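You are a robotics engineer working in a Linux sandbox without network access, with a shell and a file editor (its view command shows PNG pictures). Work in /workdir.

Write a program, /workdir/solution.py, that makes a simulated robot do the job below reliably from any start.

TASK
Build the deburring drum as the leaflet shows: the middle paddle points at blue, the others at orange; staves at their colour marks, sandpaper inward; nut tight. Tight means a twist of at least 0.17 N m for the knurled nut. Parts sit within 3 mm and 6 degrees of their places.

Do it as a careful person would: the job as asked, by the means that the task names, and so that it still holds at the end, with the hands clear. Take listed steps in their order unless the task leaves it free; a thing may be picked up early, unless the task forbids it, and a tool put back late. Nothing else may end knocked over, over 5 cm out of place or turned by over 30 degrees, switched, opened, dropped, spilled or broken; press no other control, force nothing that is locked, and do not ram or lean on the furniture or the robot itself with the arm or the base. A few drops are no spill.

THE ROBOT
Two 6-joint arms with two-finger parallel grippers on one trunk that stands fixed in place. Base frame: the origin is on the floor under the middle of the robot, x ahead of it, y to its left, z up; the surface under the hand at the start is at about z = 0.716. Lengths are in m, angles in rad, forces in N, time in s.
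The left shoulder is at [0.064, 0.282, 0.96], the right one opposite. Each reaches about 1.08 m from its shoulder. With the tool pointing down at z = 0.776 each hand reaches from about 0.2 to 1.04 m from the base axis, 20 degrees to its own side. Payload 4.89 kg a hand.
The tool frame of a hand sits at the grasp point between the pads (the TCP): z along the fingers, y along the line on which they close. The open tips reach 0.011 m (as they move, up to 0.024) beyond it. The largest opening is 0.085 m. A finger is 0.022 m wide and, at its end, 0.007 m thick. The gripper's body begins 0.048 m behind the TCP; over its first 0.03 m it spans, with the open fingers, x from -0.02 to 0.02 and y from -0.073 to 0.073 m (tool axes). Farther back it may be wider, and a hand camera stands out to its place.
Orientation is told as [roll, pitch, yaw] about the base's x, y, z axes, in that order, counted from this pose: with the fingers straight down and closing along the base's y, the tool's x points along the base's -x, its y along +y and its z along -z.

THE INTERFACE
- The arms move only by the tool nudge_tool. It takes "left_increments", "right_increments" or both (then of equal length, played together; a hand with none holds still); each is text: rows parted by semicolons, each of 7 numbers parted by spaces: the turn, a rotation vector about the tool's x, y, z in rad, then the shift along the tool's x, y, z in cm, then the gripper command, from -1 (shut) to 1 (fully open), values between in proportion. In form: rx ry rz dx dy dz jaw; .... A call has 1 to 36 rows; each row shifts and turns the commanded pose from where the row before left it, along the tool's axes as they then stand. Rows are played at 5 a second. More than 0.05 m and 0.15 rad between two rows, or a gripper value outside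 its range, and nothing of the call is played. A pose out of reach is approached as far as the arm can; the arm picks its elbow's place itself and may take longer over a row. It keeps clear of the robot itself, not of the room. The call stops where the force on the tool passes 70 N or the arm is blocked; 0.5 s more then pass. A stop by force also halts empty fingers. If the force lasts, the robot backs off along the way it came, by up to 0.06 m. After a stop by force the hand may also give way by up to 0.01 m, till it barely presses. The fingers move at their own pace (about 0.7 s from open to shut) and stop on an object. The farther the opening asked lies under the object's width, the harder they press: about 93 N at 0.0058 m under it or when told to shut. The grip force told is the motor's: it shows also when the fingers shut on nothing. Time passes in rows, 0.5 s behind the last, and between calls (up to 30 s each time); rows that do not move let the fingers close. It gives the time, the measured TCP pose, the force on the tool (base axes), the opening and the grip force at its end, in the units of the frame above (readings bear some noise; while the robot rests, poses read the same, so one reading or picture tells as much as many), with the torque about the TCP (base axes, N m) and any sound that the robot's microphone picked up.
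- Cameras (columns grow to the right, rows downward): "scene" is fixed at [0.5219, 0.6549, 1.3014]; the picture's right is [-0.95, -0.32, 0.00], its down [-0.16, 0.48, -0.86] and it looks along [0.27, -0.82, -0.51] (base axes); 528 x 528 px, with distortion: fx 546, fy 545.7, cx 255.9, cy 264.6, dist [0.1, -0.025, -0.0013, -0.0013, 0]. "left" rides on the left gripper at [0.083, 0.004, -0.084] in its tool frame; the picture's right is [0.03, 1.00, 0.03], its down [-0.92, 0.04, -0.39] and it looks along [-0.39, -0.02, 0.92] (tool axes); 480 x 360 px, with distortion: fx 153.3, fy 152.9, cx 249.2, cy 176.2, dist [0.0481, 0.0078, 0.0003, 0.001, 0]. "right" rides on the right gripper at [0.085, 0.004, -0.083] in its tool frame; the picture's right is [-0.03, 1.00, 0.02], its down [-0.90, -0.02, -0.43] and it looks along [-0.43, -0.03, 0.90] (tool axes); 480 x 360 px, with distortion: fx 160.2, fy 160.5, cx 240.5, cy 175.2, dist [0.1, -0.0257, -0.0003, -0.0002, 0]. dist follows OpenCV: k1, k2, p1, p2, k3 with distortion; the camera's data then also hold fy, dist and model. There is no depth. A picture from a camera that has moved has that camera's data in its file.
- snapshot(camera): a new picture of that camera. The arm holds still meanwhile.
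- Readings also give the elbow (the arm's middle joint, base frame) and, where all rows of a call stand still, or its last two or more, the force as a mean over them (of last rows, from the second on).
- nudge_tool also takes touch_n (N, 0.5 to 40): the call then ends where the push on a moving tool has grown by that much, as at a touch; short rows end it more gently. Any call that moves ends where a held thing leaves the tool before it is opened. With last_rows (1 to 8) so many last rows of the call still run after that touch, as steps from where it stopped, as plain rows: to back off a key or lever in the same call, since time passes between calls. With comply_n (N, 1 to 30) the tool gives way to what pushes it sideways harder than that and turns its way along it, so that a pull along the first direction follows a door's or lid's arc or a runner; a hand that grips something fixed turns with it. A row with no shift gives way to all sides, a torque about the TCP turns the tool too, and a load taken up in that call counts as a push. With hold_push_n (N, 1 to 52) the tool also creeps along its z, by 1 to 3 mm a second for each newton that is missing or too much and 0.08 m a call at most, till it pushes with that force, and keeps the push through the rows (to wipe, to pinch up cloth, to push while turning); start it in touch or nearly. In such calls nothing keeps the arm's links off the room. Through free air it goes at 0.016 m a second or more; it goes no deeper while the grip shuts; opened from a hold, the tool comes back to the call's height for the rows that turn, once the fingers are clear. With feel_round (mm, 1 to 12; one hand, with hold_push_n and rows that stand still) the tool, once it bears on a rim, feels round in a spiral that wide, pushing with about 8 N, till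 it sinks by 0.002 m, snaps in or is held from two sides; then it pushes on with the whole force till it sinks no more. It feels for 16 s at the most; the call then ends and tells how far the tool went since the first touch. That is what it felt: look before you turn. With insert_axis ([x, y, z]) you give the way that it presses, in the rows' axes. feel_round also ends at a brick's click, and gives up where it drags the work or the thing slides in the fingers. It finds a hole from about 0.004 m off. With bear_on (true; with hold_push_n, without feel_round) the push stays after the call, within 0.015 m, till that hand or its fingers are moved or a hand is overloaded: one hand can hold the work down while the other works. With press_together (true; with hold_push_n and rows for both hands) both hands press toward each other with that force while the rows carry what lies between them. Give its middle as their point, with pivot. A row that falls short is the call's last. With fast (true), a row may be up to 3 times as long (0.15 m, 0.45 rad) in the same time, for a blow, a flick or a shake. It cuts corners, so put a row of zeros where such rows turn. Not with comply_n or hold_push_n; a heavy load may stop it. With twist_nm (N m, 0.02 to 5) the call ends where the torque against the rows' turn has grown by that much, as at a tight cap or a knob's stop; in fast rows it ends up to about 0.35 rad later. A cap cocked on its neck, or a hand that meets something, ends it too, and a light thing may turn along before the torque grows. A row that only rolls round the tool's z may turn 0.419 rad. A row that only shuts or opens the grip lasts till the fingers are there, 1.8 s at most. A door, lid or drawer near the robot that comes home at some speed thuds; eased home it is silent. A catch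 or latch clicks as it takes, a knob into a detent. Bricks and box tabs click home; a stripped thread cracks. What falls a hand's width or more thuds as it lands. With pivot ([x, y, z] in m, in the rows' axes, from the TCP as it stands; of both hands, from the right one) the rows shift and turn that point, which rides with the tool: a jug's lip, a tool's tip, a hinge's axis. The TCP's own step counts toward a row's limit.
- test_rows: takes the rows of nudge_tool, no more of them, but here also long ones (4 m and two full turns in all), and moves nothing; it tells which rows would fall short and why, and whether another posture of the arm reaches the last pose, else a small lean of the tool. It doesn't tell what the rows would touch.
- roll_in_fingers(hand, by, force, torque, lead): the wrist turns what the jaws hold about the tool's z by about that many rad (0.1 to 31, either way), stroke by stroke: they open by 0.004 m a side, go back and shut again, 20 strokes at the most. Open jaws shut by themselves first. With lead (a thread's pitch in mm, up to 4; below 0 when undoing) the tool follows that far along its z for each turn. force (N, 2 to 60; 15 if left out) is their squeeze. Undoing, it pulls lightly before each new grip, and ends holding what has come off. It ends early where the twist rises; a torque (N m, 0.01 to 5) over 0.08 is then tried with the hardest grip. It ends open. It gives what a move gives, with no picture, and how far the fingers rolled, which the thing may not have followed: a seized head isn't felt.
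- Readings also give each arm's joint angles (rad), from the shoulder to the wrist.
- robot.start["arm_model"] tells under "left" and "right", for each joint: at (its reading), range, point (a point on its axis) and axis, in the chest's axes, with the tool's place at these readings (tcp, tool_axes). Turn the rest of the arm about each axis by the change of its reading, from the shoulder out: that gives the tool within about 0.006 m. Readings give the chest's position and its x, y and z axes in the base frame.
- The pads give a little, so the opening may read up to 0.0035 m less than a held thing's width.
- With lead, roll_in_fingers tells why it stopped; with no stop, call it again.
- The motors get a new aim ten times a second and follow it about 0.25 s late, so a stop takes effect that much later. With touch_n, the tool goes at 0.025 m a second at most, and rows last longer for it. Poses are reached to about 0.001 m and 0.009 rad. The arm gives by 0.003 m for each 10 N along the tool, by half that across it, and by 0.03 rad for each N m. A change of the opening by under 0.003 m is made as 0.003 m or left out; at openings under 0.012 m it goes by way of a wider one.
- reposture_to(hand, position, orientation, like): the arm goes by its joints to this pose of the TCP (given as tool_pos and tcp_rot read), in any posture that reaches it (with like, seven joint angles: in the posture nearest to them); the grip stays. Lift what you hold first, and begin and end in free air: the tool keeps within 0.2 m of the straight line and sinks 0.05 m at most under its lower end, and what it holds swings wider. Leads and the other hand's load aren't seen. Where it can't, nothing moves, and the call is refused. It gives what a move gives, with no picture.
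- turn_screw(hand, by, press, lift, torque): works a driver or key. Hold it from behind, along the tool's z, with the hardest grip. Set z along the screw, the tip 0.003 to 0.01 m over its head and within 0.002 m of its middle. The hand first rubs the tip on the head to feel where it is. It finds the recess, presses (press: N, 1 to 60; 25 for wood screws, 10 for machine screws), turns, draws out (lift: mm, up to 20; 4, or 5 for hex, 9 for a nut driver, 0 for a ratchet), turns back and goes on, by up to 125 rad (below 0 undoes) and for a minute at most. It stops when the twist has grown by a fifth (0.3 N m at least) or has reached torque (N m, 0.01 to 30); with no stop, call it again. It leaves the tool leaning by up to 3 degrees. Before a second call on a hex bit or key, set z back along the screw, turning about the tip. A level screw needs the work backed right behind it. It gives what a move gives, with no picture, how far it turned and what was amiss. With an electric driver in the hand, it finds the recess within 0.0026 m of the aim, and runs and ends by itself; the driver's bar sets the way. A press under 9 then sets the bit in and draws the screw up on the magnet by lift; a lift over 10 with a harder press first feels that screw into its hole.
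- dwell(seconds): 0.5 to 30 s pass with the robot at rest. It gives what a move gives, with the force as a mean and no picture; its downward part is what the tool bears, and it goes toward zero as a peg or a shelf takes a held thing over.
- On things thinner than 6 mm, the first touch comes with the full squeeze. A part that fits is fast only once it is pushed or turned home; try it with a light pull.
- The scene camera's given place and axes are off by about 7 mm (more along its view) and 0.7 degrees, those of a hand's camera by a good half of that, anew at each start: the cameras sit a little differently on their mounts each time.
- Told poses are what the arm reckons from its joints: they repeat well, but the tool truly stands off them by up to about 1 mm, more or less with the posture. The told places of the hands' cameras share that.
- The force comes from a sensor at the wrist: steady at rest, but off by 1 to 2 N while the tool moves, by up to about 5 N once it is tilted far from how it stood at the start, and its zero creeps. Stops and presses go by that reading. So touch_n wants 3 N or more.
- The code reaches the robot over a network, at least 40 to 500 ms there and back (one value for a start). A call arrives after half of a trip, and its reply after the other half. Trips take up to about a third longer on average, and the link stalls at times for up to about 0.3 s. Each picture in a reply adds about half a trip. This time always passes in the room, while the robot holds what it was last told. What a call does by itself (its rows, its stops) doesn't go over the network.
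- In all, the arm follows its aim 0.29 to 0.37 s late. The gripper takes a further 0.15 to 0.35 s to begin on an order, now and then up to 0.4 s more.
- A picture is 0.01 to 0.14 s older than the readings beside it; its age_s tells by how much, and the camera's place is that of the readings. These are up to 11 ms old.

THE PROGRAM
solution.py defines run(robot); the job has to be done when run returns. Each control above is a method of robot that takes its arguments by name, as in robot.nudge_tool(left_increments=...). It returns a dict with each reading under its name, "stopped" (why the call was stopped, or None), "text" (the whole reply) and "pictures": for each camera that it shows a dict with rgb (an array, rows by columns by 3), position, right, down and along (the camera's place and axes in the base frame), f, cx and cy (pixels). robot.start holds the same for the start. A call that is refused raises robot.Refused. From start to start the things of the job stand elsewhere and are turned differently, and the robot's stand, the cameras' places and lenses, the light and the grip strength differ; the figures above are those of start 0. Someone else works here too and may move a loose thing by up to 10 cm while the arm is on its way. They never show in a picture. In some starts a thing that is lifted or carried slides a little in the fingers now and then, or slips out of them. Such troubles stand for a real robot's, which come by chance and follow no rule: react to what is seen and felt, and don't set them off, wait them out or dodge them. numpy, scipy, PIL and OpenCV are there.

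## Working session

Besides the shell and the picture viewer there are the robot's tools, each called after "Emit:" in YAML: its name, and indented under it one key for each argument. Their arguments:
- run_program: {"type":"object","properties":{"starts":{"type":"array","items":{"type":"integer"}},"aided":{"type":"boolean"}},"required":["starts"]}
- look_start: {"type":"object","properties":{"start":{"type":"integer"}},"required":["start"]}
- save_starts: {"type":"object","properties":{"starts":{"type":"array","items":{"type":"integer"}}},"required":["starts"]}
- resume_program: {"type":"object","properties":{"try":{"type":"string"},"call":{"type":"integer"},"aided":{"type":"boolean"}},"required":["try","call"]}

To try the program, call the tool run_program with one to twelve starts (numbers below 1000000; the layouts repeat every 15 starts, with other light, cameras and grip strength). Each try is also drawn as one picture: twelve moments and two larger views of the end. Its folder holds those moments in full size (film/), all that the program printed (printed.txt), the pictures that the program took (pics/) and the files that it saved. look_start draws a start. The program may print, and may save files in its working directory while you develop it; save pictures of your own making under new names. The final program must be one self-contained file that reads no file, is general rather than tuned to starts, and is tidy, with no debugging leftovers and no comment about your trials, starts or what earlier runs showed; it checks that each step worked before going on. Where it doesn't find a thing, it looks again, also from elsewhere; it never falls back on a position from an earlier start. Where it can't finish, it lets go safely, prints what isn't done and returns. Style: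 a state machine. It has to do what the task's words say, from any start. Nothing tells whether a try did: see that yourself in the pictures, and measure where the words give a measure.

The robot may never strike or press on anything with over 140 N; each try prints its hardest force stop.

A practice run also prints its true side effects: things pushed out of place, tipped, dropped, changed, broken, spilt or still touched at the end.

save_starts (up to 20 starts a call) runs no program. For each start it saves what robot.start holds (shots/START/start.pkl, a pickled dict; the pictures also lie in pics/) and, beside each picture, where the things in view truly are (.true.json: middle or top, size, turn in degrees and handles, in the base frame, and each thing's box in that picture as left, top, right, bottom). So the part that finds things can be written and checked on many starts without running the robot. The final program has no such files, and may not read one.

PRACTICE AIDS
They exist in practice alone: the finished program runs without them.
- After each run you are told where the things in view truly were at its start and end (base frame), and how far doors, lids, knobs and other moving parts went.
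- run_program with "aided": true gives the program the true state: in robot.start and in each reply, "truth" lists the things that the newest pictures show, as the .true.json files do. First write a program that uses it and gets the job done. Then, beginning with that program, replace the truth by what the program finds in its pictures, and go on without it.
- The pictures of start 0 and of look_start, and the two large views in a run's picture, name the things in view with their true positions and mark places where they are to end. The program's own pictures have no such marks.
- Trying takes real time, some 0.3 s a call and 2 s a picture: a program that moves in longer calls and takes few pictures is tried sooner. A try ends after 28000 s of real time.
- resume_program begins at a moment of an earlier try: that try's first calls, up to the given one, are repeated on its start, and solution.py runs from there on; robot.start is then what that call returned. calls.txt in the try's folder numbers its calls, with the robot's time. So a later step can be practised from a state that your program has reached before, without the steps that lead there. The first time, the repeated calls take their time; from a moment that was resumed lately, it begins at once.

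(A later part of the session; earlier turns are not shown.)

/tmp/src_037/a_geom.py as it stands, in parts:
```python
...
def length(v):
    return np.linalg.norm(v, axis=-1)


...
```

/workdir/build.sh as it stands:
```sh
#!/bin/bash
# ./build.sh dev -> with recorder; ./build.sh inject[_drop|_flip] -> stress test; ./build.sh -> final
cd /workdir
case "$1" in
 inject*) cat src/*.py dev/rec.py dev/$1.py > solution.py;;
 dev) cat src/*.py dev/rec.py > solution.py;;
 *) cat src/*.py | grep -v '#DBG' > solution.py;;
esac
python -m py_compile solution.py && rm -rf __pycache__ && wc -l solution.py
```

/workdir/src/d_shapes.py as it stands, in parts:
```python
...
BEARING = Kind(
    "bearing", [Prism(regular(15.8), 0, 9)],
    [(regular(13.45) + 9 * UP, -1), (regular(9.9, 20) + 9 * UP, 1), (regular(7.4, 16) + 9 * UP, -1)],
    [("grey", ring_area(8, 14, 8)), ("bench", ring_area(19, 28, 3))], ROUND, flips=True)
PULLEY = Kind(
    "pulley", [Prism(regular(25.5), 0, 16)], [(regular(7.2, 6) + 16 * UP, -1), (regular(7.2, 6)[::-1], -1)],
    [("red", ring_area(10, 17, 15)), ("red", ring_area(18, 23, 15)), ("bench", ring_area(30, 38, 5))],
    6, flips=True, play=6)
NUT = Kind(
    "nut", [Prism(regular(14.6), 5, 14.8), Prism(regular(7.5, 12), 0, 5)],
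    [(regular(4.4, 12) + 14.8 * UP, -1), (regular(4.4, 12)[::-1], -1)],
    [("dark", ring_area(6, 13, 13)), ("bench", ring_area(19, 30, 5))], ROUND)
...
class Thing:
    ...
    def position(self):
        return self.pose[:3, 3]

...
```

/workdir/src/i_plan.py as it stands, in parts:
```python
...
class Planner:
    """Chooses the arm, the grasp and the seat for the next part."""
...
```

```bash
cd /workdir && cat src/j_job.py
```

```text
# ------------------------------------------------------------------ the job

class State(enum.Enum):
    SURVEY = enum.auto()
    CALIBRATE = enum.auto()
    FIND = enum.auto()
    READ_STAVES = enum.auto()
    CHOOSE = enum.auto()
    DRAG = enum.auto()
    APPROACH = enum.auto()
    GRASP = enum.auto()
    CARRY = enum.auto()
    INSERT = enum.auto()
    RELEASE = enum.auto()
    CHECK = enum.auto()
    TIGHTEN = enum.auto()
    CHECK_NUT = enum.auto()
    RECOVER = enum.auto()
    SEEK = enum.auto()
    LEAVE = enum.auto()
    DONE = enum.auto()


MOST_TROUBLES, MOST_MOVES, MOST_TRIES, MOST_DRAGS, MOST_STROKES = 7, 45, 3, 4, 24
ABOVE_PARTS, ABOVE_STAVES = 0.19, 0.125
LOOKOUTS = [(0.88, 0.13), (0.88, -0.13), (0.8, -0.35), (0.62, -0.15), (0.65, 0.15), (0.85, 0.38), (1.0, 0.0)]
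DRAG_PUSH, NUDGE, PUSH, HOLD_DOWN = 6, 10, 12, 24
SNUG, TIGHT = 0.07, 0.25
PAST_THE_RIM = {PADDLE: 0.014, STAVE: 0.009, DISC: 0.005, BEARING: 0.01, PULLEY: 0.008, NUT: 0.004}
MOST_OFFSET, MOST_TURN = 0.004, 3.5 * DEG


def standoff(tool):
    """The pose from which the camera has a clear view of where the fingers are at this pose."""
    return shift(z=0.03) @ tool @ shift(z=-0.03)


class Job:
    """The state machine; each state is a method that returns the next state.

    `hold` is the tool's pose in the frame of the thing in the hand, or None while the hands are empty;
    `troubles` counts what has gone wrong since a part was last put on.
    """

    def __init__(self, robot):
        self.robot, self.bench = robot, Bench()
        self.arms = [Arm(robot, side) for side in SIDES]
        self.out = set(self.arms)
        self.views = [View(robot.start["pictures"][arm.side], arm.camera, arm.gap) for arm in self.arms]
        self.base = self.planner = self.move = self.hold = None
        self.steps, self.dropped, self.base_sited, self.nut_tight = [], set(), False, False
        self.troubles = self.moves = self.drags = 0

    def run(self):
        """Steps through the states. A fit or a plan that finds nothing to work on counts as a trouble too."""
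        state = State.SURVEY
        while state is not State.DONE:
            try:
                dbg_state(self, state)  #DBG
                state = getattr(self, state.name.lower())()
            except (Trouble, self.robot.Refused, ValueError, IndexError) as trouble:
                print(f"{state.name}: {trouble}")
                dbg("TROUBLE", trouble)  #DBG
                self.troubles += 1
                if state is State.LEAVE:
                    break
                state = State.RECOVER if self.troubles < MOST_TROUBLES else State.LEAVE
        self.report()

    # Helpers

    def use(self, arm):
        """Sends the other arm out of the way."""
        for other in self.out - {arm}:
            other.travel(other.rest, self.bench.terrain(floor=ABOVE_PARTS))
        self.out = {arm}

    def nearest_arm(self, position):
        return min(self.arms, key=lambda arm: length(position - arm.linkage.root) - 0.1 * (arm in self.out))

    def look_at(self, arm, target, distance, slant=(0, 0), roll=None):
        """Takes a picture of a place; a hand that holds something does so itself."""
        arm = arm if self.hold is None else self.move.arm
        self.use(arm)
        terrain = self.bench.terrain(floor=ABOVE_PARTS if self.base not in self.bench.things else ABOVE_STAVES)
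        arm.travel(arm.viewpoint(terrain, target, distance, slant, roll), terrain)
        self.views.append(self.past_load(arm.look()))
        if self.planner is None:
            self.bench.clutter.carve(self.views[-1], [])
        return self.views[-1]

    def past_load(self, view):
        """The view without what the held thing covers."""
        if self.hold is None:
            return view
        self.move.thing.put(view.tool @ inverse(self.hold))
        return view.behind([body for thing in self.bench.group(self.move.thing) for body in thing.bodies()])

    def open_seats(self):
        """The seats that are still empty, step by step."""
        steps = [[seat for seat in step if seat.part is None] for step in self.steps]
        return [step for step in steps if step]

    def locate(self, thing, view, spread=ON_THE_BENCH):
        """Fits a loose thing to a new view; raises Trouble if it isn't about where it was."""
        if not self.bench.still_there(thing, [view], spread):
            raise Trouble(f"the {thing} is not where it was")

    def measure_hold(self, view, drops, spread):
        """Fits the thing in the hand, which may have turned and sunk by any of the `drops`, to a view.

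        How far it has sunk shows too weakly to be kept; that is left to touch.
        """
        thing, group, scene = self.move.thing, self.bench.group(self.move.thing), self.bench.things
        expected, fits = view.tool @ inverse(self.hold), []
        for swept in (False, True):
            thing.put(expected)
            if swept:
                sweep([view], group, scene, vector(z=-drops), thing.kind.slips if spread[5] else [0])
            sunk = expected[2, 3] - thing.position[2]
            share = refine([view], group, scene, spread, pose(thing.pose[:3, :3], self.move.pinched(thing.pose)))
            fits.append((share - 0.08 * swept, shift(z=sunk) @ thing.pose))
        share, where = max(fits, key=lambda fit: fit[0])
        thing.put(where if share > 0.4 else expected)
        dbg_fit(self, "held", view, [thing], share, expected)  #DBG
        self.hold = inverse(thing.pose) @ view.tool

    def target(self):
        """The tool pose at which the held thing sits in its seat."""
        move = self.move
        return move.seat.pose @ move.left @ inverse(move.taken) @ self.hold

    def peek(self, holder, view):
        """A view of the holder: this one, or one from a little aside if the held thing hides too much."""
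        def shown(motion):
            return len(Outline(view.moved(motion), self.bench.group(holder), self.bench.things).points)

        if shown(np.eye(4)) >= 60:
            return view
        arm, hover = self.move.arm, self.move.arm.aim
        asides = shift(*np.vstack([regular(0.07, 12), regular(0.12, 12)]).T) @ shift(z=0.01)
        lift = arm.lift_needed(self.bench.terrain().roomy, asides @ hover, np.vstack([arm.skin(arm.gap), arm.load]))
        arm.slide(max(asides[(arm.slack(asides @ hover) > 0) & (lift < 0)], key=shown, default=np.eye(4)) @ hover)
        view = self.past_load(arm.look())
        arm.slide(hover)
        return view

    def lower(self, touch=NUDGE):
        """Feels straight down and returns how far above its target the hand stops."""
        arm, goal, depth = self.move.arm, self.target(), self.move.depth
        high = arm.aim[2, 3] - goal[2, 3]
        heights = np.minimum([high, depth + 0.012, max(depth - 0.026, 0.012), 0.012, -0.012], high)
        stops = shift(z=heights - high) @ arm.aim
        arm.follow([leg for k, step in enumerate((0.005, 0.0015, 0.004, 0.0012))
                    for leg in paced(stops[k:k + 2], step)], touch_n=touch)
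        dbg("try high %.1f" % ((arm.tool[2, 3] - goal[2, 3]) / MM), (arm.tool - goal)[:2, 3] / MM, arm.force)  #DBG
        return arm.tool[2, 3] - goal[2, 3]

    def line_up(self, aside=0.0):
        """Moves the held thing level till it is over its seat, or this far outward of that."""
        arm, goal = self.move.arm, self.target()
        outward = -self.move.seat.pose[:2, 1] if self.move.thing.kind is STAVE else goal[:2, 1]
        arm.slide(shift(*aside * outward, arm.aim[2, 3] - goal[2, 3]) @ goal, 0.003)

    def sound_out(self):
        """Touches the rim beside the opening with the held thing, to learn how far it has sunk in the fingers."""
        arm = self.move.arm
        clear = shift(z=self.move.depth + 0.018) @ self.target()
        arm.slide(shift(z=clear[2, 3] - arm.aim[2, 3]) @ arm.aim, 0.004)
        self.line_up(0.009)
        sunk = self.lower(TOUCH) - self.move.depth
        dbg("NOTE sunk %.1f" % (sunk / MM))  #DBG
        arm.slide(shift(z=clear[2, 3] - arm.aim[2, 3]) @ arm.aim, 0.004)
        self.hold = self.hold @ shift(*np.clip(sunk, 0, 0.015) * clear[2, :3])
        self.line_up()

    def let_go(self):
        arm = self.move.arm
        self.hold, self.bench.held, arm.load = None, None, np.zeros((0, 3))
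        arm.grip(max(arm.gap, self.move.grasp.width) + GAP_TO_LEAVE)

    def back_off(self, arm):
        """Lifts the open hand off a part and looks down at it."""
        arm.slide(shift(z=0.025) @ arm.aim, 0.005)
        arm.slide(arm.within_reach(shift(z=[0.03]) @ arm.aim)[0], 0.01)
        return arm.look()

    def inspect(self, seat, view):
        """Measures how a part sits in its seat on the base and notes whether that will do."""
        where = self.bench.measure_seated(seat.part, view)
        off = inverse(seat.pose) @ where
        seat.askew = length(off[:3, 3]) > MOST_OFFSET or length(rotvec(off)) > MOST_TURN
        if seat.askew:
            seat.part.put(seat.local @ off, seat.holder)
            dbg("NOTE askew", seat.name)  #DBG

    def close_in(self, thing):
        """Looks from all round at the likeliest place of a dropped thing and tells whether it is found."""
        for attempt, distance in enumerate((0.26, 0.2, 0.2)):
            spot = thing.middle if attempt else vector(*thing.middle[:2], self.bench.height + 0.03)
            self.views = []
            for slant in (*carry(turn(z=attempt + self.troubles), regular(0.27, 3)), np.zeros(3)):
                self.look_at(self.nearest_arm(spot), spot, distance, slant[:2])
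            dbg_seek(self, thing, self.views)  #DBG
            share = self.bench.search_fallen(thing, self.views)
            dbg_fit(self, "NOTE fallen", self.views[-1], [thing], share, thing.pose)  #DBG
            if attempt and share > FITS and (thing.kind is not STAVE or self.tell_faces(thing)):
                return True
        return False

    def tell_faces(self, stave):
        """Finds the sandpaper on a dropped stave, with a look at each face if need be."""
        for slant in 0.6 * stave.pose[:2, 1] * [[1], [-1]]:
            if self.bench.read_stave(stave, self.views) < 6:
                self.look_at(self.nearest_arm(stave.middle), stave.middle, 0.2, slant)
        return self.bench.read_stave(stave, self.views) > 2

    # States

    def survey(self):
        """Finds the base from high above."""
        self.bench.stock, self.bench.missing, self.base = [], [], None
        self.bench.carve(self.views)
        self.views = [] if self.troubles else self.views
        for x, y in LOOKOUTS:
            arm = self.arms[y < 0]
            self.look_at(arm, vector(x, y, self.bench.height), 0.38, (-0.2, 0), 2.6 * arm.outward)
            self.base = self.bench.spot_base(self.views)
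            if self.base:
                self.bench.stock = [self.base]
                return State.CALIBRATE
        raise Trouble("the base is nowhere to be seen")

    def calibrate(self):
        """Looks at the base from all round with both cameras."""
        middle = self.base.position + PLATE_TOP * MM * UP
        for arm in self.arms:
            ahead = unit((middle - arm.linkage.root)[:2])
            aside = arm.outward * ahead @ [[0, 1], [-1, 0]]
            for x, y, distance, slant, roll in (
                    (0, 0.18, 0.34, 0.2 * aside, 2.4), (0, 0, 0.27, 0.55 * aside, 1.3), (0, 0, 0.25, -0.65 * ahead, 0),
                    (0, 0, 0.27, -0.5 * aside - 0.1 * ahead, -1.3), (0, 0, 0.26, 0.1 * ahead, -2.6),
                    (-0.1, 0.2, 0.27, -0.3 * ahead, -1.5)):
                self.look_at(arm, middle + (x, arm.outward * y, 0), distance, slant, arm.outward * roll)
        self.bench.calibrate_on_base(self.base, self.views)
        self.bench.expect_parts()
        self.steps = leaflet(self.base)
        return State.FIND

    def find(self):
        """Finds the loose parts, with more pictures if some are missing."""
        bench = self.bench
        for x, y in LOOKOUTS:
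            top_view = TopView(self.views, bench.height)
            if all([bench.search(thing, top_view) for thing in list(bench.missing)]):
                return State.CHOOSE if self.planner else State.READ_STAVES
            self.look_at(self.arms[y < 0], vector(x, y, bench.height), 0.28)
        raise Trouble("not found: " + ", ".join(map(str, bench.missing)))

    def read_staves(self):
        """Looks at the staves from both sides to tell their colours and sandpaper faces."""
        bench, rack = self.bench, self.bench.all(RACK)[0]
        middle = rack.position + 0.07 * UP
        for slant in ((0, 0.55), (0, -0.55), (0.3, 0.45), (-0.3, -0.45), (-0.3, 0.45), (0.3, -0.45)):
            self.locate(rack, self.look_at(self.nearest_arm(middle), middle, 0.22, rack.pose[:2, :2] @ slant))
            sureness = min([bench.read_stave(stave, self.views) for stave in bench.all(STAVE)])
            if sureness > 3 and sum(stave.colour == "blue" for stave in bench.all(STAVE)) == 3:
                bench.calibrate(self.views)
                bench.carve(self.views)
                self.planner = Planner(bench, self.arms)
                return State.CHOOSE
        raise Trouble("the staves' faces can't be told apart")

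    def choose(self):
        """Plans the next move in the leaflet's order."""
        self.views, steps, self.moves = [], self.open_seats(), self.moves + 1
        if self.nut_tight or self.moves > MOST_MOVES:
            return State.LEAVE
        if not steps:
            return State.TIGHTEN
        if self.hold is not None:
            if self.move.thing is not self.base:
                move = self.planner.onward_move(self.move, steps[0], self.troubles > 1)
                self.move = move if move.cost < np.inf else self.move
            return State.CARRY
        fallen = [thing for thing in self.dropped if thing.holder is None and thing is not self.base]
        move = self.planner.next_move(steps[0], [seat.part for seat in sum(self.steps, [])], fallen)
        if (move.cost > OUT_OF_REACH or move.thing not in fallen) and self.drags < MOST_DRAGS:
            drag = cheapest(self.planner.drag_move(thing) for thing in fallen if thing.kind is STAVE)
            if drag.cost < OUT_OF_REACH:
                self.move, self.drags = drag, self.drags + 1
                return State.DRAG
        if move.cost > OUT_OF_REACH or (steps[0][0].kind is STAVE and not self.base_sited):
            self.base_sited = steps[0][0].kind is not PADDLE
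            move = self.planner.base_move(self.base, sum(steps, [])) or move
        if move.cost > OUT_OF_REACH and move.thing is not self.base:
            self.bench.missing += fallen
            self.bench.clutter.leeway = 0.08
            raise Trouble(f"there is no way to put the {steps[0][0].name} on")
        self.move = move
        return State.APPROACH

    def drag(self):
        """Slides a fallen stave into the open, to be looked for anew there."""
        move, arm, stave = self.move, self.move.arm, self.move.thing
        start, way = stave.pose @ move.grasp.tool, move.seat.pose[:2, 3] - stave.position[:2]
        self.use(arm)
        arm.travel(shift(z=0.015) @ start, self.bench.terrain(), 0)
        self.bench.missing.append(stave)
        if not arm.slide(shift(z=-0.008) @ start, 0.0015, touch_n=TOUCH):
            raise Trouble(f"the fingers did not touch the {stave}")
        arm.press(DRAG_PUSH, shift(*np.linspace(0, way, ROWS_A_CALL).T) @ arm.aim, insert_axis=list(-arm.aim[2, :3]))
        dbg("NOTE dragged", way / MM, (arm.tool - start)[:3, 3] / MM, arm.force)  #DBG
        stave.put(shift(*(arm.tool - start)[:2, 3]) @ stave.pose)
        return State.SEEK

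    def approach(self):
        """Brings the open hand near the thing and looks where exactly it lies.

        If only this view keeps failing to show it, the other views are trusted.
        """
        move, arm, thing = self.move, self.move.arm, self.move.thing
        self.use(arm)
        arm.travel(standoff(thing.pose @ move.taken @ move.grasp.tool), self.bench.terrain(),
                   move.grasp.width + GAP_TO_TAKE)
        if not self.bench.still_there(thing.holder or thing, [arm.look()]) and self.troubles < 3:
            raise Trouble(f"the {thing} is not where it was")
        return State.GRASP

    def grasp(self):
        """Closes the fingers on the thing, measures how it sits in them and lifts it."""
        move, arm, thing = self.move, self.move.arm, self.move.thing
        planned = move.taken @ move.grasp.tool
        goal = thing.pose @ planned
        above = goal @ shift(*0.025 * unit(goal[2, :3] * (1, 0, 1)))
        touched = arm.follow(paced([arm.aim, above], 0.005) + paced([above, goal], 0.003), touch_n=TOUCH)
        if touched and arm.tool[2, 3] > goal[2, 3] + 0.002:
            raise Trouble(f"the fingers met something above the {thing}")
        if not arm.holds(move.grasp.width):
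            raise Trouble(f"the fingers did not close on the {thing}")
        self.hold, self.bench.held = planned @ shift(*(inverse(goal) @ arm.tool)[:3, 3] * (1, 0, 1)), thing
        self.measure_hold(arm.look(), np.zeros(1), move.grasp.spread)
        arm.load = carry(inverse(arm.tool), np.vstack(thing.bodies() + [thing.position]))
        arm.slide(shift(z=0.03) @ arm.aim, 0.006)
        return State.CARRY

    def carry(self):
        """Takes the thing to just above its seat and looks at both."""
        move, arm, thing, holder = self.move, self.move.arm, self.move.thing, self.move.seat.holder
        above = 0.1 if thing.kind is STAVE else move.depth + 0.018
        arm.travel(shift(z=above) @ self.target(), self.bench.terrain())
        view = arm.look()
        self.measure_hold(view, MM * np.arange(12), np.multiply(move.grasp.spread, [0.3] * 3 + [1] * 3))
        if holder:
            self.locate(holder, self.peek(holder, self.past_load(view)), (2 * MM, 2 * MM, 0.3 * MM, 0, 0, 3 * DEG))
        return State.INSERT

    def insert(self):
        """Lowers the thing by touch, feeling round for the opening where it catches."""
        move, arm, thing = self.move, self.move.arm, self.move.thing
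        self.line_up()
        high, past_the_rim = self.lower(), PAST_THE_RIM[thing.kind] if move.seat.holder else 0.015
        if move.seat.holder and past_the_rim < high < 0.025:
            self.sound_out()
            high = self.lower()
        for reach in (3, 3, 5):
            if move.seat.holder and high > past_the_rim:
                arm.press(PUSH, np.stack([arm.aim] * 2), feel_round=reach, insert_axis=list(-arm.aim[2, :3]))
                dbg("felt", (arm.tool - self.target())[:3, 3] / MM, arm.force)  #DBG
                if not arm.holds(move.grasp.width):
                    raise Trouble(f"the {thing} slipped out of the fingers")
                high = self.lower()
        if not -0.008 < high <= past_the_rim:
            raise Trouble(f"the {thing} does not come to rest in its seat")
        return State.RELEASE

    def release(self):
        seat = self.move.seat
        self.move.thing.put(seat.local, seat.holder)
        seat.part, seat.tries = self.move.thing, seat.tries + 1
        self.let_go()
        return State.CHECK

    def check(self):
        """Looks whether the thing sits as it should, and has it put in anew if it doesn't."""
        seat, thing, view = self.move.seat, self.move.thing, self.back_off(self.move.arm)
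        self.locate(seat.holder or thing, view)
        if seat.holder is self.base:
            self.troubles = 0
            self.inspect(seat, view)
        if seat.askew and seat.tries < MOST_TRIES:
            move = self.planner.matched({thing: self.planner.takes(thing)}, [seat])[0]
            if move.cost < np.inf:
                self.move, seat.part = move, None
                return State.APPROACH
        return State.CHOOSE

    def tighten(self):
        """Runs the nut down stroke by stroke, then tightens it while pressing the base onto the bench.

        That push has to keep the base from turning along, but must not slide the fingers down onto the pulley.
        """
        width = grasps(NUT, self.base.size)[0].width
        arm = self.arms[self.planner.wrench_costs(self.base).argmin()]
        self.use(arm)
        arm.travel(standoff(arm.wound_up(nut_grip(self.base))), self.bench.terrain(), width + GAP_TO_TAKE)
        self.locate(self.base, arm.look())
        start, snug, push = arm.wound_up(nut_grip(self.base)), False, HOLD_DOWN
        if arm.slide(start, 0.004, touch_n=TOUCH):
            raise Trouble("the fingers met something above the nut")
        long_stroke = turn(z=np.arange(0, 2 * arm.linkage.most_roll - 0.3, 0.3))
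        slow_stroke = turn(z=np.maximum(np.arange(-0.4, 1.2, 0.08), 0))
        for stroke in range(MOST_STROKES):
            if not arm.holds(width):
                raise Trouble("the fingers did not close on the nut")
            if snug:
                stop, twist = arm.press(push, arm.aim @ slow_stroke, twist_nm=TIGHT)
                slid = start[2, 3] - arm.tool[2, 3] > 0.004
                self.nut_tight = "torque grew" in stop and not slid
                snug = slid or twist > 1.5 * SNUG
                dbg("stroke", stroke, push, stop[30:50], twist, arm.force, (arm.tool - start)[:3, 3] / MM)  #DBG
                push = np.clip(push - 4 if slid else push + 5 * snug, 14, 45)
            else:
                stop, _ = arm.press(TOUCH, arm.aim @ long_stroke, twist_nm=SNUG)
                snug = bool(stop) or stroke > MOST_STROKES / 2
            arm.grip(width + GAP_TO_TAKE)
            if self.nut_tight:
                return State.CHECK_NUT
            rolled = np.ptp(arm.linkage.posture(np.stack([start, arm.aim]))[:, 5])
            arm.play(start @ turn(z=np.linspace(rolled, 0, 17)))
        raise Trouble("the nut does not get tight")

    def check_nut(self):
        """Looks whether the nut has gone all the way down."""
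        seat, view = self.steps[-1][0], self.back_off(next(iter(self.out)))
        seat.local = seat.part.local = shift(z=-NUT_TRAVEL) @ seat.local
        self.bench.fit(self.base, [view], 0.008)
        self.inspect(seat, view)
        return State.LEAVE

    def recover(self):
        """Backs off, with the thing if it is still in the hand, and looks again where everything is."""
        if self.move is None:
            self.planner = None
            return State.SURVEY
        arm, thing, bench = next(iter(self.out)), self.move.thing, self.bench
        if self.hold is not None and not arm.holds(self.move.grasp.width):
            thing.put(arm.tool @ inverse(self.hold))
            bench.missing.append(thing)
            self.dropped.add(thing)
            self.let_go()
        elif self.hold is None and arm.jaws == 0:
            arm.grip(arm.gap + GAP_TO_LEAVE)
        self.views, spot = [], vector(*arm.tool[:2, 3], bench.height)
        self.look_at(arm, spot, 0.3)
        self.look_at(arm, spot, 0.25, (-0.5, 0))
        bench.review(self.views)
        dbg("missing", [str(thing) for thing in bench.missing])  #DBG
        return State.SEEK

    def seek(self):
        """Looks for what was dropped near where it fell."""
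        for thing in self.dropped.intersection(self.bench.missing) - {self.base}:
            lost_at = thing.pose
            if self.close_in(thing):
                self.bench.missing.remove(thing)
                for view in self.views:
                    self.bench.clutter.carve(view, self.bench.bodies())
            else:
                thing.put(lost_at)
                if thing.kind is STAVE:
                    raise Trouble(f"the dropped {thing} is nowhere to be seen")
        return State.FIND

    def leave(self):
        """Sets down what is still held and takes both hands away."""
        if self.hold is not None:
            arm = self.move.arm
            arm.slide(shift(z=self.bench.height - arm.aim[2, 3]) @ arm.aim, 0.003, touch_n=TOUCH)
            self.let_go()
        for arm in self.out:
            if arm.jaws == 0:
                arm.grip(arm.gap + GAP_TO_LEAVE)
        self.use(None)
        return State.DONE

    def report(self):
        seats = sum(self.steps, [])
        faults = [f"the {seat.name} is not on" for seat in seats if seat.part is None]
        faults += [f"the {seat.name} may sit off its place" for seat in seats if seat.part and seat.askew]
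        faults += [] if self.nut_tight else ["the nut is not tight"]
        if not seats:
            print("Not done: nothing is built, because the parts were not found.")
        else:
            print("Not done: " + "; ".join(faults) + "." if faults else "The drum is built and its nut is tight.")


def run(robot):
    robot = record(robot)  #DBG
    Job(robot).run()
    print(' ' * 3000)  #DBG
```

```bash
cd /workdir && cat dev/rec.py && cat dev/story.py && cat src/h_bench.py
```

```text
# ---- development wrapper
import pickle as _pickle, time as _time, zlib as _zlib
np.set_printoptions(precision=3, suppress=True, linewidth=200)
class Recorder:
    def __init__(self, robot):
        self._r = robot; self.start = robot.start; self.Refused = robot.Refused; self.n = 0; self.last = robot.start; self.truth = robot.start.get('truth')
        self._f = open('log.pkl', 'wb'); self._dump('start', {}, robot.start)
    def _dump(self, name, kw, o):
        o = {k: v for k, v in o.items() if k != 'text' and (k != 'truth' or name in ('start', 'snapshot'))}
        _pickle.dump((name, kw, o), self._f); self._f.flush()
    def __getattr__(self, name):
        def call(**kw):
            o = getattr(self._r, name)(**kw); self.n += 1; self._dump(name, kw, o)
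            if name == 'snapshot': self.truth = o.get('truth')
            else: self.last = o
            odd = {k: v for k, v in o.items() if k == 'heard' or 'first touch' in k or 'out of reach' in k or (k == 'stopped' and v and 'asked' not in v)}
            if odd: dbg('ODD', odd)
            return o
        return call
REC = None
def dbg(*a):
    with open('dbg.txt', 'a') as f: print('[%d %.0f]' % (REC.n, REC.last.get('time', 0)), *a, file=f)
def record(robot):
    global REC
    REC = Recorder(robot); return REC
_NAMES = {'drum base': BASE, 'drum paddle': PADDLE, 'drum end disc': DISC, 'ball bearing': BEARING, 'drive pulley': PULLEY, 'knurled nut': NUT, 'sanding stave': STAVE, 'stave rack': RACK}
def _fmt(a): return '[' + ' '.join('%.1f' % x for x in a) + ']'
def _vs_truth(t):
    c = t.points(np.array([[.008 * (t.kind is PADDLE), 0, t.kind.corners[:, 2].max() / 2]]))[0]
    T = [x for x in REC.truth or [] if _NAMES.get(x['name']) is t.kind]
    if not T: return ''
    x = min(T, key=lambda x: length(x['centre'] - c)); yaw = (x['yaw'] + (180 if t.kind in (STAVE, RACK) else 90)) * DEG
    dy = wrap(yaw_of(t.pose) - yaw, 2 * np.pi / t.kind.folds)
    if t.kind is PADDLE: c = t.points(np.array([[0, 0, .0105]]))[0] + .008 * t.size * vector(np.cos(yaw), np.sin(yaw))
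    return 'ERR ' + _fmt([*((c - x['centre']) / MM), dy / DEG * (t.kind.folds < 9)]) + (' tilt %s' % x['tilt'] if x['tilt'] else '')
_fits = None
def dbg_fit(job, tag, view, group, share, before):
    global _fits
    t = group[0]; d = inverse(before) @ t.pose
    dbg(' ', tag, t, '%.2f' % share, _fmt([*((t.position - before[:3, 3]) / MM), *(rotvec(d) / DEG)]), _vs_truth(t))
    _fits = _fits or open('fits.pkl', 'wb')
    pack = lambda L: [(x.kind.name, x.pose, x.size) for x in L]
    _pickle.dump(dict(n=REC.n, tag=tag, share=share, before=before, group=pack(group), scene=pack([x for x in getattr(job, "bench", job).things if x not in group and length(x.position - t.position) > .004]), cam=(view.camera.error, view.camera.bloom)), _fits); _fits.flush()
def dbg_look(job, arm):
    if REC.truth is not None:
        arm.look(); dbg('   ', [(x['name'][-4:], x['yaw'], x['foot_top_z'][0]) for x in REC.truth if x['name'] in ('drum base', 'knurled nut', 'drive pulley')])
def dbg_state(job, state):
    global JOB, STATE
    JOB, STATE = job, state
    if state.name == 'APPROACH':
        m = job.move; z = m.grasp.tool[:3, 2]
        dbg('MOVE', m.thing, '->', m.seat.name, m.arm.side, 'lean', round(np.sign(m.grasp.tool[2, 0]) * np.arccos(np.clip(-z[2], -1, 1)) / DEG), 'cost %.1f' % m.cost, 'cpu %.0f' % _time.process_time())
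    elif state.name not in ('GRASP', 'CARRY', 'INSERT', 'CHECK', 'CHOOSE'): dbg(state.name)
_seeks = None
def dbg_seek(job, thing, views):
    global _seeks
    _seeks = _seeks or open('seeks.pkl', 'wb'); b = job.bench
    pack = lambda x: (x.kind.name, x.pose, x.size, x.colour)
    _pickle.dump(dict(n=REC.n, views=[v.told for v in views], thing=pack(thing), scene=[pack(x) for x in b.things], height=b.height, size=b.size, clutter=(b.clutter.heights, b.clutter.bench), cams={a.side: (a.camera.error, a.camera.bloom) for a in job.arms}), _seeks); _seeks.flush()
import sys,glob,re
for d in sorted(sum([glob.glob('/workdir/runs/%03d_*'%int(a)) for a in sys.argv[1:]],[])):
    out=[]
    for l in open(d+'/dbg.txt').read().split('\n'):
        n=l[1:].split(' ')[0];w=None
        if 'MOVE' in l:
            m=re.search(r'MOVE (.*) -> (.*) (\w+) lean (\S+) cost (\S+)',l);k=m[1].split()[-1][:2];w='%s%s%s'%(k if m[2] else k.upper(),m[3][0].upper(),m[4])+('c%.0f'%float(m[5]) if float(m[5])>4 else '')
        elif 'TROUBLE injected' in l: w='\n    inj@'+n
        elif 'TROUBLE' in l: w='!'+re.sub(r'stopped in row \d+ |the ','',l.split('TROUBLE ')[1])[:40]
        elif 'NOTE fallen' in l:
            m=re.search(r'(\d\.\d\d) \[.*?\](?: ERR \[(.*)\]( tilt (\d+))?)?',l);e=sum(float(x)**2 for x in (m[2] or '999').split()[:3])**.5;w='f%s/t%s'%(m[1][1:],m[4] or 0)+('/e%.0f'%e if e>2.5 else '')
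        elif 'NOTE' in l: w='<%s>'%l.split('NOTE ')[1].split('[')[0]
        else:
            m=re.search(r'  (held|seated) .*ERR \[(.*)\]( tilt (\d+))?',l)
            if m and int(m[4] or 0)<20 and max(abs(float(x)) for x in m[2].split()[:3])>2.8: w='%s[%s]'%(m[1][0],m[2])
        if w and (not out or w!=out[-1].split('@')[0]): out.append(w+('@'+n if w[0]=='!' else ''))
    print(d.split('/')[-1].replace('start','')+':',' '.join(out)[:1200],'|',open(d+'/printed.txt').read().strip().split('\n')[-1][:45])


# ------------------------------------------------------- what is on the bench

FITS = 0.55


def clearest(views, thing, scene, most=3):
    """The views that show a thing best: near, from above and unhidden."""
    top = thing.points(thing.kind.corners[thing.kind.corners[:, 2] > 0])
    usable = [view for view in views if length(view.eye - thing.position) < 0.55
              and unit(view.eye - thing.position)[2] > 0.5 and in_sight(view, top, scene).mean() > 0.6]
    usable.sort(key=lambda view: length(view.eye - thing.position) ** 2 / (view.eye - thing.position)[2])
    return usable[:most]


def tint(view, points, scene):
    """The logarithms of the red and the blue that a view shows at the points; NaN if it shows too few of them."""
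    seen = in_sight(view, points, scene)
    if seen.mean() < 0.5:
        return np.full(2, np.nan)
    return np.median(np.log(sample(view.rgb, view.project(points[seen])) + 8), 0)[::2]


class Cloud:
    """How well the views agree that the space round a lost thing has its colour, from -1 to 1.

    What known things hide counts neither way, and neither does the colour in front of clutter or of like things.
    """

    CELL, CELLS = 0.003, np.array([140, 140, 62])

    def __init__(self, views, thing, bench):
        self.corner = vector(*thing.middle[:2], bench.height) - self.CELL * vector(*self.CELLS[:2] / 2, 1)
        alike = bench.bodies(without=[other for other in bench.things if other.looks != thing.looks])
        fresh = {view: view.colour(thing.looks) * view.behind(alike).free for view in views}

        def shown(view, points):
            ground = view.eye + (points - view.eye) * (view.eye[2] - bench.height) / (view.eye - points)[:, 2:]
            trust = np.maximum(map_value(bench.clutter.bench, ground), 0.6 * (thing.kind is STAVE))
            return trust * sample(fresh[view], view.project(points))

        points = [self.corner[None]]
        for level in range(1, self.CELLS[2]):
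            layer = self.corner + self.CELL * (vector(*grid(*map(np.arange, self.CELLS[:2])), level) + 0.5)
            points.append(layer[sum(shown(view, layer) for view in views) > 0.9])
        points = np.vstack(points)
        votes = np.mean([(shown(view, points) + sample(view.colour(thing.looks), view.project(points)) - 1)
                         * in_sight(view, points, bench.things) for view in views], 0)
        self.votes = -np.ones(self.CELLS, np.float32)
        self.votes[self.cells(points)] = votes
        self.votes, self.random = gaussian_filter(self.votes, 0.5), np.random.default_rng(0)
        away = length((points - thing.middle)[:, :2])
        self.points, self.density = points, gaussian_filter(self.votes, 1.5)[self.cells(points)] - 2 * away

    def cells(self, points):
        return tuple(np.moveaxis(np.clip(((points - self.corner) / self.CELL).astype(int), 0, self.CELLS - 1), -1, 0))

    def score(self, poses, filling):
        return self.votes[self.cells(carry(poses, filling))].mean(-1)

    def breed(self, filling, seeds, tumble):
        """The pose that best lays flat points into the colour near the seeds; it stays level unless it may tumble."""
        random = self.random
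        tilts = tumble * random.normal(size=(2, 4000))
        poses = (shift(*random.choice(seeds, 4000).T) @ turn(*tilts) @ turn(z=random.uniform(0, 2 * np.pi, 4000))
                 @ shift(*-random.choice(filling, 4000).T))
        for scale in np.geomspace(1, 0.1, 16):
            best = poses[np.argsort(-self.score(poses, filling))[:100]]
            steps = (scale * np.multiply(ANY_WAY, (1, 1, 1, tumble, tumble, 1)) * random.normal(size=(1500, 6))).T
            poses = np.concatenate([best, random.choice(best, 1500) @ shift(*steps[:3]) @ turn(*steps[3:])])
        return best[0]

    def sightings(self, thing, spots):
        """Likely poses of the thing at the densest spots, each with its score."""
        filling = thing.size * np.vstack([points for colour, points in thing.kind.zones if colour != "bench"])
        flat = turn(x=90 * DEG * (thing.kind is STAVE)) @ shift(*-filling.mean(0))
        filling = carry(flat, self.random.permutation(filling)[:90])
        for _ in range(spots):
            near = length(self.points - self.points[self.density.argmax()]) < 0.025
            self.density[near] -= 0.5
            for tumble in (0, 1):
                where = self.breed(filling, self.points[near], tumble)
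                yield self.score(where, filling), where @ flat


class Bench:
    """What is known of the bench: its height, the parts on it and what else is in the way."""

    def __init__(self):
        self.height, self.size = TOLD_HEIGHT, 1.0
        self.stock, self.missing, self.held = [], [], None
        self.clutter = Clutter(self.height)

    @property
    def things(self):
        """The things that rest at known places."""
        return [thing for thing in self.stock if (thing.holder or thing) not in self.missing + [self.held]]

    def expect_parts(self):
        """Lists the loose parts and the full rack as things to be looked for."""
        kinds = (RACK, DISC, PULLEY, PADDLE, PADDLE, PADDLE, BEARING, NUT)
        self.missing = [Thing(kind, np.eye(4), self.size) for kind in kinds]
        self.stock += self.missing + [Thing(STAVE, slot, self.size, holder=self.missing[0]) for slot in RACK_SLOTS]

    def all(self, kind):
        return [thing for thing in self.things if thing.kind is kind]

    def group(self, thing):
        """A thing and all that it holds."""
        return [thing] + [other for other in self.stock if other.holder is thing]

    def bodies(self, without=()):
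        return [body for thing in self.things if thing not in without for body in thing.bodies()]

    def terrain(self, without=(), floor=0.04):
        return Terrain(self.height, self.clutter, self.bodies(without), floor)

    def carve(self, views):
        self.clutter = Clutter(self.height)
        for view in views:
            self.clutter.carve(view, self.bodies())

    def spot_base(self, views):
        """The base roughly where the views show it, before the cameras are calibrated."""
        for _, where in TopView(views, self.height).sightings(BASE.zones, self.size, [0], 5):
            base = Thing(BASE, where, self.size)
            for view in clearest(views, base, [], 2):
                share, outline = outline_of_base(view, base)
                if share > 0.7:
                    return Thing(BASE, shift(*(base.position + outline.lead.position)[:2] / 2, self.height), self.size)
        return None

    def calibrate_on_base(self, base, views):
        """The first calibration, from the base alone."""
        outlines = [outline for share, outline in (outline_of_base(view, base) for view in views) if share > 0.7]
        if any(sum(outline.view.camera is view.camera for outline in outlines) < 4 for view in views):
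            raise Trouble("too few pictures show the base where it was")
        base.put(shift(*base.position) @ turn(z=yaw_of(outlines[0].lead.pose)))
        for outline in outlines:
            turned = yaw_of(outline.lead.pose) - yaw_of(base.pose)
            outline.local, outline.lead = carry(turn(z=turned - wrap(turned, 60 * DEG)), outline.local), base
        calibration = Calibration([outline.view for outline in outlines], [base])
        for spread in (20, 5, 2, 1, 1):
            calibration.improve(outlines, spread)
        self.calibrate(calibration.views)
        self.turn_to_orange(base, calibration.views)

    def calibrate(self, views):
        calibration = Calibration(views, self.things)
        for reach in (1.5, 1, 1):
            calibration.improve([Outline(view, self.group(thing), self.things).match(reach)
                                 for thing in calibration.places
                                 for view in clearest(views, thing, [], len(views))], 0.7 * reach)
        self.height, self.size = self.things[0].position[2], self.things[0].size

    def fit(self, thing, views, radius=0.0, spread=ON_THE_BENCH):
        """Fits a loose thing, with what it holds, to the views and returns their support."""
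        group, height = self.group(thing), thing.position[2]
        if radius:
            sweep(views, group, self.things, nearby(radius), thing.kind.trial_yaws)
        share = refine(views, group, self.things, spread)
        thing.put(shift(z=height - thing.position[2]) @ thing.pose)
        return share

    def still_there(self, thing, views, spread=ON_THE_BENCH):
        """Fits a loose thing to new views and tells whether it is about where it was."""
        before = thing.local
        share = self.fit(thing, views, spread=spread)
        if share < 0.7:
            first, thing.local = (share, thing.local), before
            second = self.fit(thing, views, 0.008, spread) - 0.1, thing.local
            share, thing.local = max(first, second, key=lambda fit: fit[0])
        dbg_fit(self, "locate", views[0], self.group(thing), share, before)  #DBG
        if share < 0.5:
            thing.local = before
        return share >= 0.5

    def measure_seated(self, thing, view):
        """The pose at which a view shows a part that has been put on the base."""
        scene, fits = [other for other in self.things if other is not thing], []
        spread = (0.5 * MM, 0.5 * MM, MM, 0, 0, 8 * DEG * (thing.kind.folds != ROUND))
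        spread = (MM, MM, MM, 3 * DEG, DEG, DEG) if thing.kind is STAVE else spread
        for swept in (False, True):
            trial = Thing(thing.kind, thing.pose, thing.size)
            if swept:
                sweep([view], [trial], scene, vector(z=MM * np.arange(10)), thing.kind.slips)
            fits.append((refine([view], [trial], scene, spread, trial.pose) - 0.2 * swept, trial.pose))
        share, where = max(fits, key=lambda fit: fit[0])
        dbg_fit(self, "seated", view, [Thing(thing.kind, where, thing.size)], share, thing.pose)  #DBG
        return where if share > 0.45 else thing.pose

    def review(self, views):
        """Fits the loose things to new views and lists those as missing that are no longer there."""
        for thing in [thing for thing in self.things if thing.holder is None]:
            best = clearest(views, thing, [other for other in self.things if other not in self.group(thing)])
            if best and not self.still_there(thing, best):
                self.missing.append(thing)

    def search(self, thing, top_view):
        """Looks for a missing thing wherever nothing else is known to be, and tells whether it is found."""
        kind, last, fits = thing.kind, thing.pose, []
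        others = [other for other in self.things if other is not thing and other.holder is not thing]
        yaws = np.arange(0, 360 / kind.folds, 8) * DEG if kind.folds < 6 else [yaw_of(last)]
        self.missing.remove(thing)
        for score, where in top_view.sightings(kind.zones, self.size, yaws, 14):
            thing.put(where)
            if score > 0.25 and all(length(o.position - thing.position) > 0.7 * o.kind.radius for o in others):
                views = clearest(top_view.views, thing, others)
                share = self.fit(thing, views, 0.004 + 0.08 * kind.radius) if views else 0
                fits += [(score * share, thing.pose)] if share > FITS else []
        if not fits:
            thing.put(last)
            self.missing.append(thing)
            return False
        thing.put(max(fits, key=lambda fit: fit[0])[1])
        if kind is BASE:
            self.turn_to_orange(thing, top_view.views)
        turned = yaw_of(thing.pose) - yaw_of(last)
        thing.put(spun(thing.pose, wrap(turned, 2 * np.pi / (3 if kind is BASE else kind.folds)) - turned))
        return True

    def perches(self, thing, views):
        """Likely poses of a grey thing on top of the end disc, where only its edges tell it.

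        They get a low score, because the disc's hub has much the same edges.
        """
        for body in [body for disc in self.all(DISC) for body in disc.bodies() if thing.looks == "grey"]:
            thing.put(shift(*body[:, :2].mean(0), body[:, 2].max()))
            sweep(views, [thing], [], nearby(np.ptp(body[:, 0]) / 2, 2 * MM))
            yield -0.09, thing.pose

    def search_fallen(self, thing, views):
        """Puts a dropped thing where the views show it, however it lies, and returns their support."""
        kind, scene, fits = thing.kind, self.things, []
        ways_up = [np.eye(4)] if kind.flips else [np.eye(4), thing.scaled(kind.upside_down)]
        sightings = [*Cloud(views, thing, self).sightings(thing, 4), *self.perches(thing, views)]
        for (score, where), way_up in itertools.product(sightings, ways_up):
            thing.put(where @ way_up)
            sweep(views, [thing], scene, vector(*grid(*[MM * np.arange(-6, 7, 1.5)] * 3)))
            share = refine(views, [thing], scene, ANY_WAY, shift(*thing.middle), (3, 2, 2, 1.5, 1, 1))
            dbg("   cand %.2f %.2f" % (score, share), thing.middle, thing.pose[2, :3])  #DBG
            sunk = self.height - np.vstack(thing.bodies())[:, 2].min()
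            fits.append((share * ramp(score, -0.3, 0) - 0.1 * ramp(sunk, 0.001, 0.002), thing.pose))
        share, thing.local = max(fits, key=lambda fit: fit[0])
        if kind.flips and thing.pose[2, 2] < 0:
            thing.put(thing.seat(kind.upside_down))
        self.level(thing)
        return share

    def level(self, thing):
        """Lays a thing exactly level if it nearly is, and onto the bench top unless it stands on or in something."""
        axes = np.vstack([thing.pose[:3, :3].T, -thing.pose[:3, :3].T])
        tilt, lying = np.cross(axes[axes[:, 2].argmax()], UP), abs(thing.pose[2, 2]) < 0.5
        if length(tilt) < (7 if lying else 4) * DEG and (lying or thing.kind is not STAVE):
            thing.put(shift(*thing.middle) @ turn(*tilt) @ shift(*-thing.middle) @ thing.pose)
            gap = np.vstack(thing.bodies())[:, 2].min() - self.height
            thing.put(shift(z=-gap * (gap < 0.0045)) @ thing.pose)

    def turn_to_orange(self, base, views):
        """Turns the model of the base so that its x axis points at an orange mark."""
        votes = 0
        for view, (k, mark) in itertools.product(views, enumerate(around(MARK_AREA, 6))):
            votes += (-1) ** k * np.nan_to_num(tint(view, base.points(mark), self.things) @ (1, -1))
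        if votes < 0:
            base.put(spun(base.pose, 60 * DEG))

    def read_stave(self, stave, views):
        """Sets a stave's colour and turns its model's y toward the sandpaper. Returns how sure that is.

        The stave's own colour falls off sharply at the border of the sandpaper.
        """
        warmth = sureness = 0
        for view, face in itertools.product(views, (1, -1)):
            strips = [stave.points(strip * (1, face, 1)) for strip in STAVE_STRIPS]
            outside, inside = (tint(view, strip, self.things) for strip in strips)
            redness, way = outside[0] - outside[1], view.eye - strips[1].mean(0)
            fall = (outside - inside)[0 if redness > 0 else 1]
            fineness = face * (way @ stave.pose[:3, 1]) / length(way) ** 2
            if fineness > 0.8 and abs(redness) > 0.3 and np.isfinite(fall):
                warmth += fineness * redness
                sureness += fineness * face * np.clip((fall - 0.22) / 0.12, -1, 1)
        if warmth:
            stave.colour = "orange" if warmth > 0 else "blue"
        if sureness < 0:
            stave.local = stave.local @ turn(z=np.pi)
        return abs(sureness)
```

```bash
cd /workdir && diff -r /tmp/src_037 src
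```

```text
diff -r /tmp/src_037/c_view.py src/c_view.py
74c74,79
<         return [cv2.Scharr(self.rgb, -1, dx, 1 - dx, scale=1 / 32) for dx in (1, 0)]
---
>         """How the picture changes to the right and downward, over 32 pixels."""
>         return [np.int16(cv2.Scharr(self.rgb, -1, dx, 1 - dx)) for dx in (1, 0)]
> 
>     def colour(self, name):
>         """How much each pixel has this colour, from 0 to 1."""
>         return self.colours[name] / np.float32(255)
78c83
<         """For each colour name, how much each pixel has it, judged against the green bench top."""
---
>         """A grey picture for each colour name; colours are judged against the green bench top."""
92,94c97,100
<         return {"bench": bench, "other": 1 - bench, "grey": dull,
<                 "cream": dull * ramp(shade, 0.05, 0.2), "dark": dull * ramp(shade, 0.35, 0.15),
<                 "red": ramp(warm, 0.42, 0.58), "orange": orange, "blue": bluish, "stave": np.maximum(reddish, bluish)}
---
>         shares = {"bench": bench, "other": 1 - bench, "grey": dull, "cream": dull * ramp(shade, 0.05, 0.2),
>                   "dark": dull * ramp(shade, 0.35, 0.15), "red": ramp(warm, 0.42, 0.58), "orange": orange,
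>                   "blue": bluish, "stave": np.maximum(reddish, bluish)}
>         return {name: np.uint8(255 * share + 0.5) for name, share in shares.items()}
diff -r /tmp/src_037/d_shapes.py src/d_shapes.py
115c115
<     "pulley", [Prism(regular(25.5), 0, 16)], [(regular(7.2, 6) + 16 * UP, -1)],
---
>     "pulley", [Prism(regular(25.5), 0, 16)], [(regular(7.2, 6) + 16 * UP, -1), (regular(7.2, 6)[::-1], -1)],
117c117
<     6, play=6)
---
>     6, flips=True, play=6)
diff -r /tmp/src_037/e_vision.py src/e_vision.py
36c36
<         slopes = [sample(image, pixels, how) for image in self.view.slopes]
---
>         slopes = [sample(image, pixels, how) / np.float32(32) for image in self.view.slopes]
105c105
< def nearby(radius):
---
> def nearby(radius, step=1.2 * MM):
107c107
<     steps = np.linspace(-radius, radius, 2 * int(radius / (1.2 * MM)) + 1)
---
>     steps = np.linspace(-radius, radius, 2 * int(radius / step) + 1)
198,199c198
<         self.views, self.ground = views, map_points(self.CELL) + bench_height * UP
<         self.layer = functools.cache(self._layer)
---
>         self.views, self.ground, self.layers = views, map_points(self.CELL) + bench_height * UP, {}
201c200,205
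<     def _layer(self, colour, height):
---
>     def layer(self, colour, height):
>         if (colour, height) not in self.layers:
>             self.layers[colour, height] = self.blend(colour, height)
>         return self.layers[colour, height]
> 
>     def blend(self, colour, height):
209c213
<             total = total + weight * cv2.remap(view.colours[colour], pixels, None, cv2.INTER_LINEAR)
---
>             total = total + weight * cv2.remap(view.colour(colour), pixels, None, cv2.INTER_LINEAR)
diff -r /tmp/src_037/f_terrain.py src/f_terrain.py
29a30
>     `leeway` is how far below the bound a hand may feel its way.
38c39
<         self.bench = np.zeros(self.heights.shape, np.uint8)
---
>         self.bench, self.leeway = np.zeros(self.heights.shape, np.uint8), 0.04
41c42
<         depth = 9 * np.float32(view.colours["bench"] > 0.5)
---
>         depth = 9 * np.float32(view.colour("bench") > 0.5)
81c82
<         self.clutter = bench_height + others
---
>         self.clutter, self.leeway = bench_height + others, clutter.leeway
diff -r /tmp/src_037/h_bench.py src/h_bench.py
36c36
<         fresh = {view: view.colours[thing.looks] * view.behind(alike).free for view in views}
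---
>         fresh = {view: view.colour(thing.looks) * view.behind(alike).free for view in views}
48c48
<         votes = np.mean([(shown(view, points) + sample(view.colours[thing.looks], view.project(points)) - 1)
---
>         votes = np.mean([(shown(view, points) + sample(view.colour(thing.looks), view.project(points)) - 1)
222a223,232
>     def perches(self, thing, views):
>         """Likely poses of a grey thing on top of the end disc, where only its edges tell it.
> 
>         They get a low score, because the disc's hub has much the same edges.
>         """
>         for body in [body for disc in self.all(DISC) for body in disc.bodies() if thing.looks == "grey"]:
>             thing.put(shift(*body[:, :2].mean(0), body[:, 2].max()))
>             sweep(views, [thing], [], nearby(np.ptp(body[:, 0]) / 2, 2 * MM))
>             yield -0.09, thing.pose
> 
226,227c236,238
<         ways_up = [np.eye(4)] if kind.flips or kind is PULLEY else [np.eye(4), thing.scaled(kind.upside_down)]
<         for (score, where), way_up in itertools.product(Cloud(views, thing, self).sightings(thing, 4), ways_up):
---
>         ways_up = [np.eye(4)] if kind.flips else [np.eye(4), thing.scaled(kind.upside_down)]
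>         sightings = [*Cloud(views, thing, self).sightings(thing, 4), *self.perches(thing, views)]
>         for (score, where), way_up in itertools.product(sightings, ways_up):
diff -r /tmp/src_037/i_plan.py src/i_plan.py
96a97,100
>     elif kind is BASE:
>         ways = [pinch(30, lean, low * mm, width * mm, shifts + (0, 0, 0), cost=cost)
>                 for low, width, cost in ((108, 12, 0), (124, 12, 1.5), (140, 8, 2.5))
>                 for lean in (0, 15, -15, 30, -30, 45, -40)]
98,100c102,103
<         yaws, low, width = {BASE: ((30,), 108 * mm, 12 * mm), DISC: ((30,), 15.5 * mm, 29.4 * mm),
<                             BEARING: ((0,), 1.8 * MM, 31.8 * mm), PULLEY: ((0, 20, 40), 2 * MM, 51 * mm),
<                             NUT: ((0,), 4 * MM, 29.6 * mm)}[kind]
---
>         yaws, low, width = {DISC: ((30,), 15.5 * mm, 29.4 * mm), BEARING: ((0,), 1.8 * MM, 31.8 * mm),
>                             PULLEY: ((0, 20, 40), 2 * MM, 51 * mm), NUT: ((0,), 4 * MM, 29.6 * mm)}[kind]
103c106
<                 for yaw in yaws for lean in (0, 15, -15, 30, -30, 45, -40) + (65, 80) * (kind is not BASE)]
---
>                 for yaw in yaws for lean in (0, 15, -15, 30, -30, 45, -40, 65, 80)]
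128c131
<         cost[near] += np.where((parts > 0) | (clutter > 0.04), np.inf, risk)
---
>         cost[near] += np.where((parts > 0) | (clutter > terrain.leeway), np.inf, risk)
178c181
<         terrain = self.bench.terrain(self.bench.group(thing))
---
>         terrain = self.bench.terrain([thing])
305,306c308,309
<     def base_move(self, base, seats, fallen):
<         """The move that draws the base to where the staves and the nut can be put on, and away from what has fallen.
---
>     def base_move(self, base, seats):
>         """The move that draws the base to where the staves and the nut can be put on, and clear of the next part.
308c311
<         None if it doesn't pay, or if the end disc covers the place where the spindle is gripped.
---
>         None if it doesn't pay.
310,311c313
<         if all(seat.kind is not DISC for seat in seats):
<             return None
---
>         loose = [thing for thing in self.bench.all(seats[0].kind) if thing.holder is None]
319c321
<             costs += [self.wrench_costs(base).min()] + [self.takes(thing).min() for thing in fallen]
---
>             costs += [self.wrench_costs(base).min()] + [self.takes(thing).min() for thing in loose]
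diff -r /tmp/src_037/j_job.py src/j_job.py
297c297
<             move = self.planner.base_move(self.base, sum(steps, []), fallen) or move
---
>             move = self.planner.base_move(self.base, sum(steps, [])) or move
298a299,300
>             self.bench.missing += fallen
>             self.bench.clutter.leeway = 0.08
```

```bash
cd /workdir && cat > dev/inject_stuck.py <<'EOF'

# ---- dev-only: pretends that a part can't be taken till the base has moved
_takes, _home = Planner.takes, {}
def _stuck(self, thing):
    c = _takes(self, thing)
    if thing.kind in (BEARING, PULLEY, NUT) and thing.holder is None:
        h = _home.setdefault(thing.kind, JOB.base.position.copy())
        if length(JOB.base.position - h) < 0.03:
            return c + np.inf
    return c
Planner.takes = _stuck
EOF
./build.sh inject_stuck
```

```text
2246 solution.py
```

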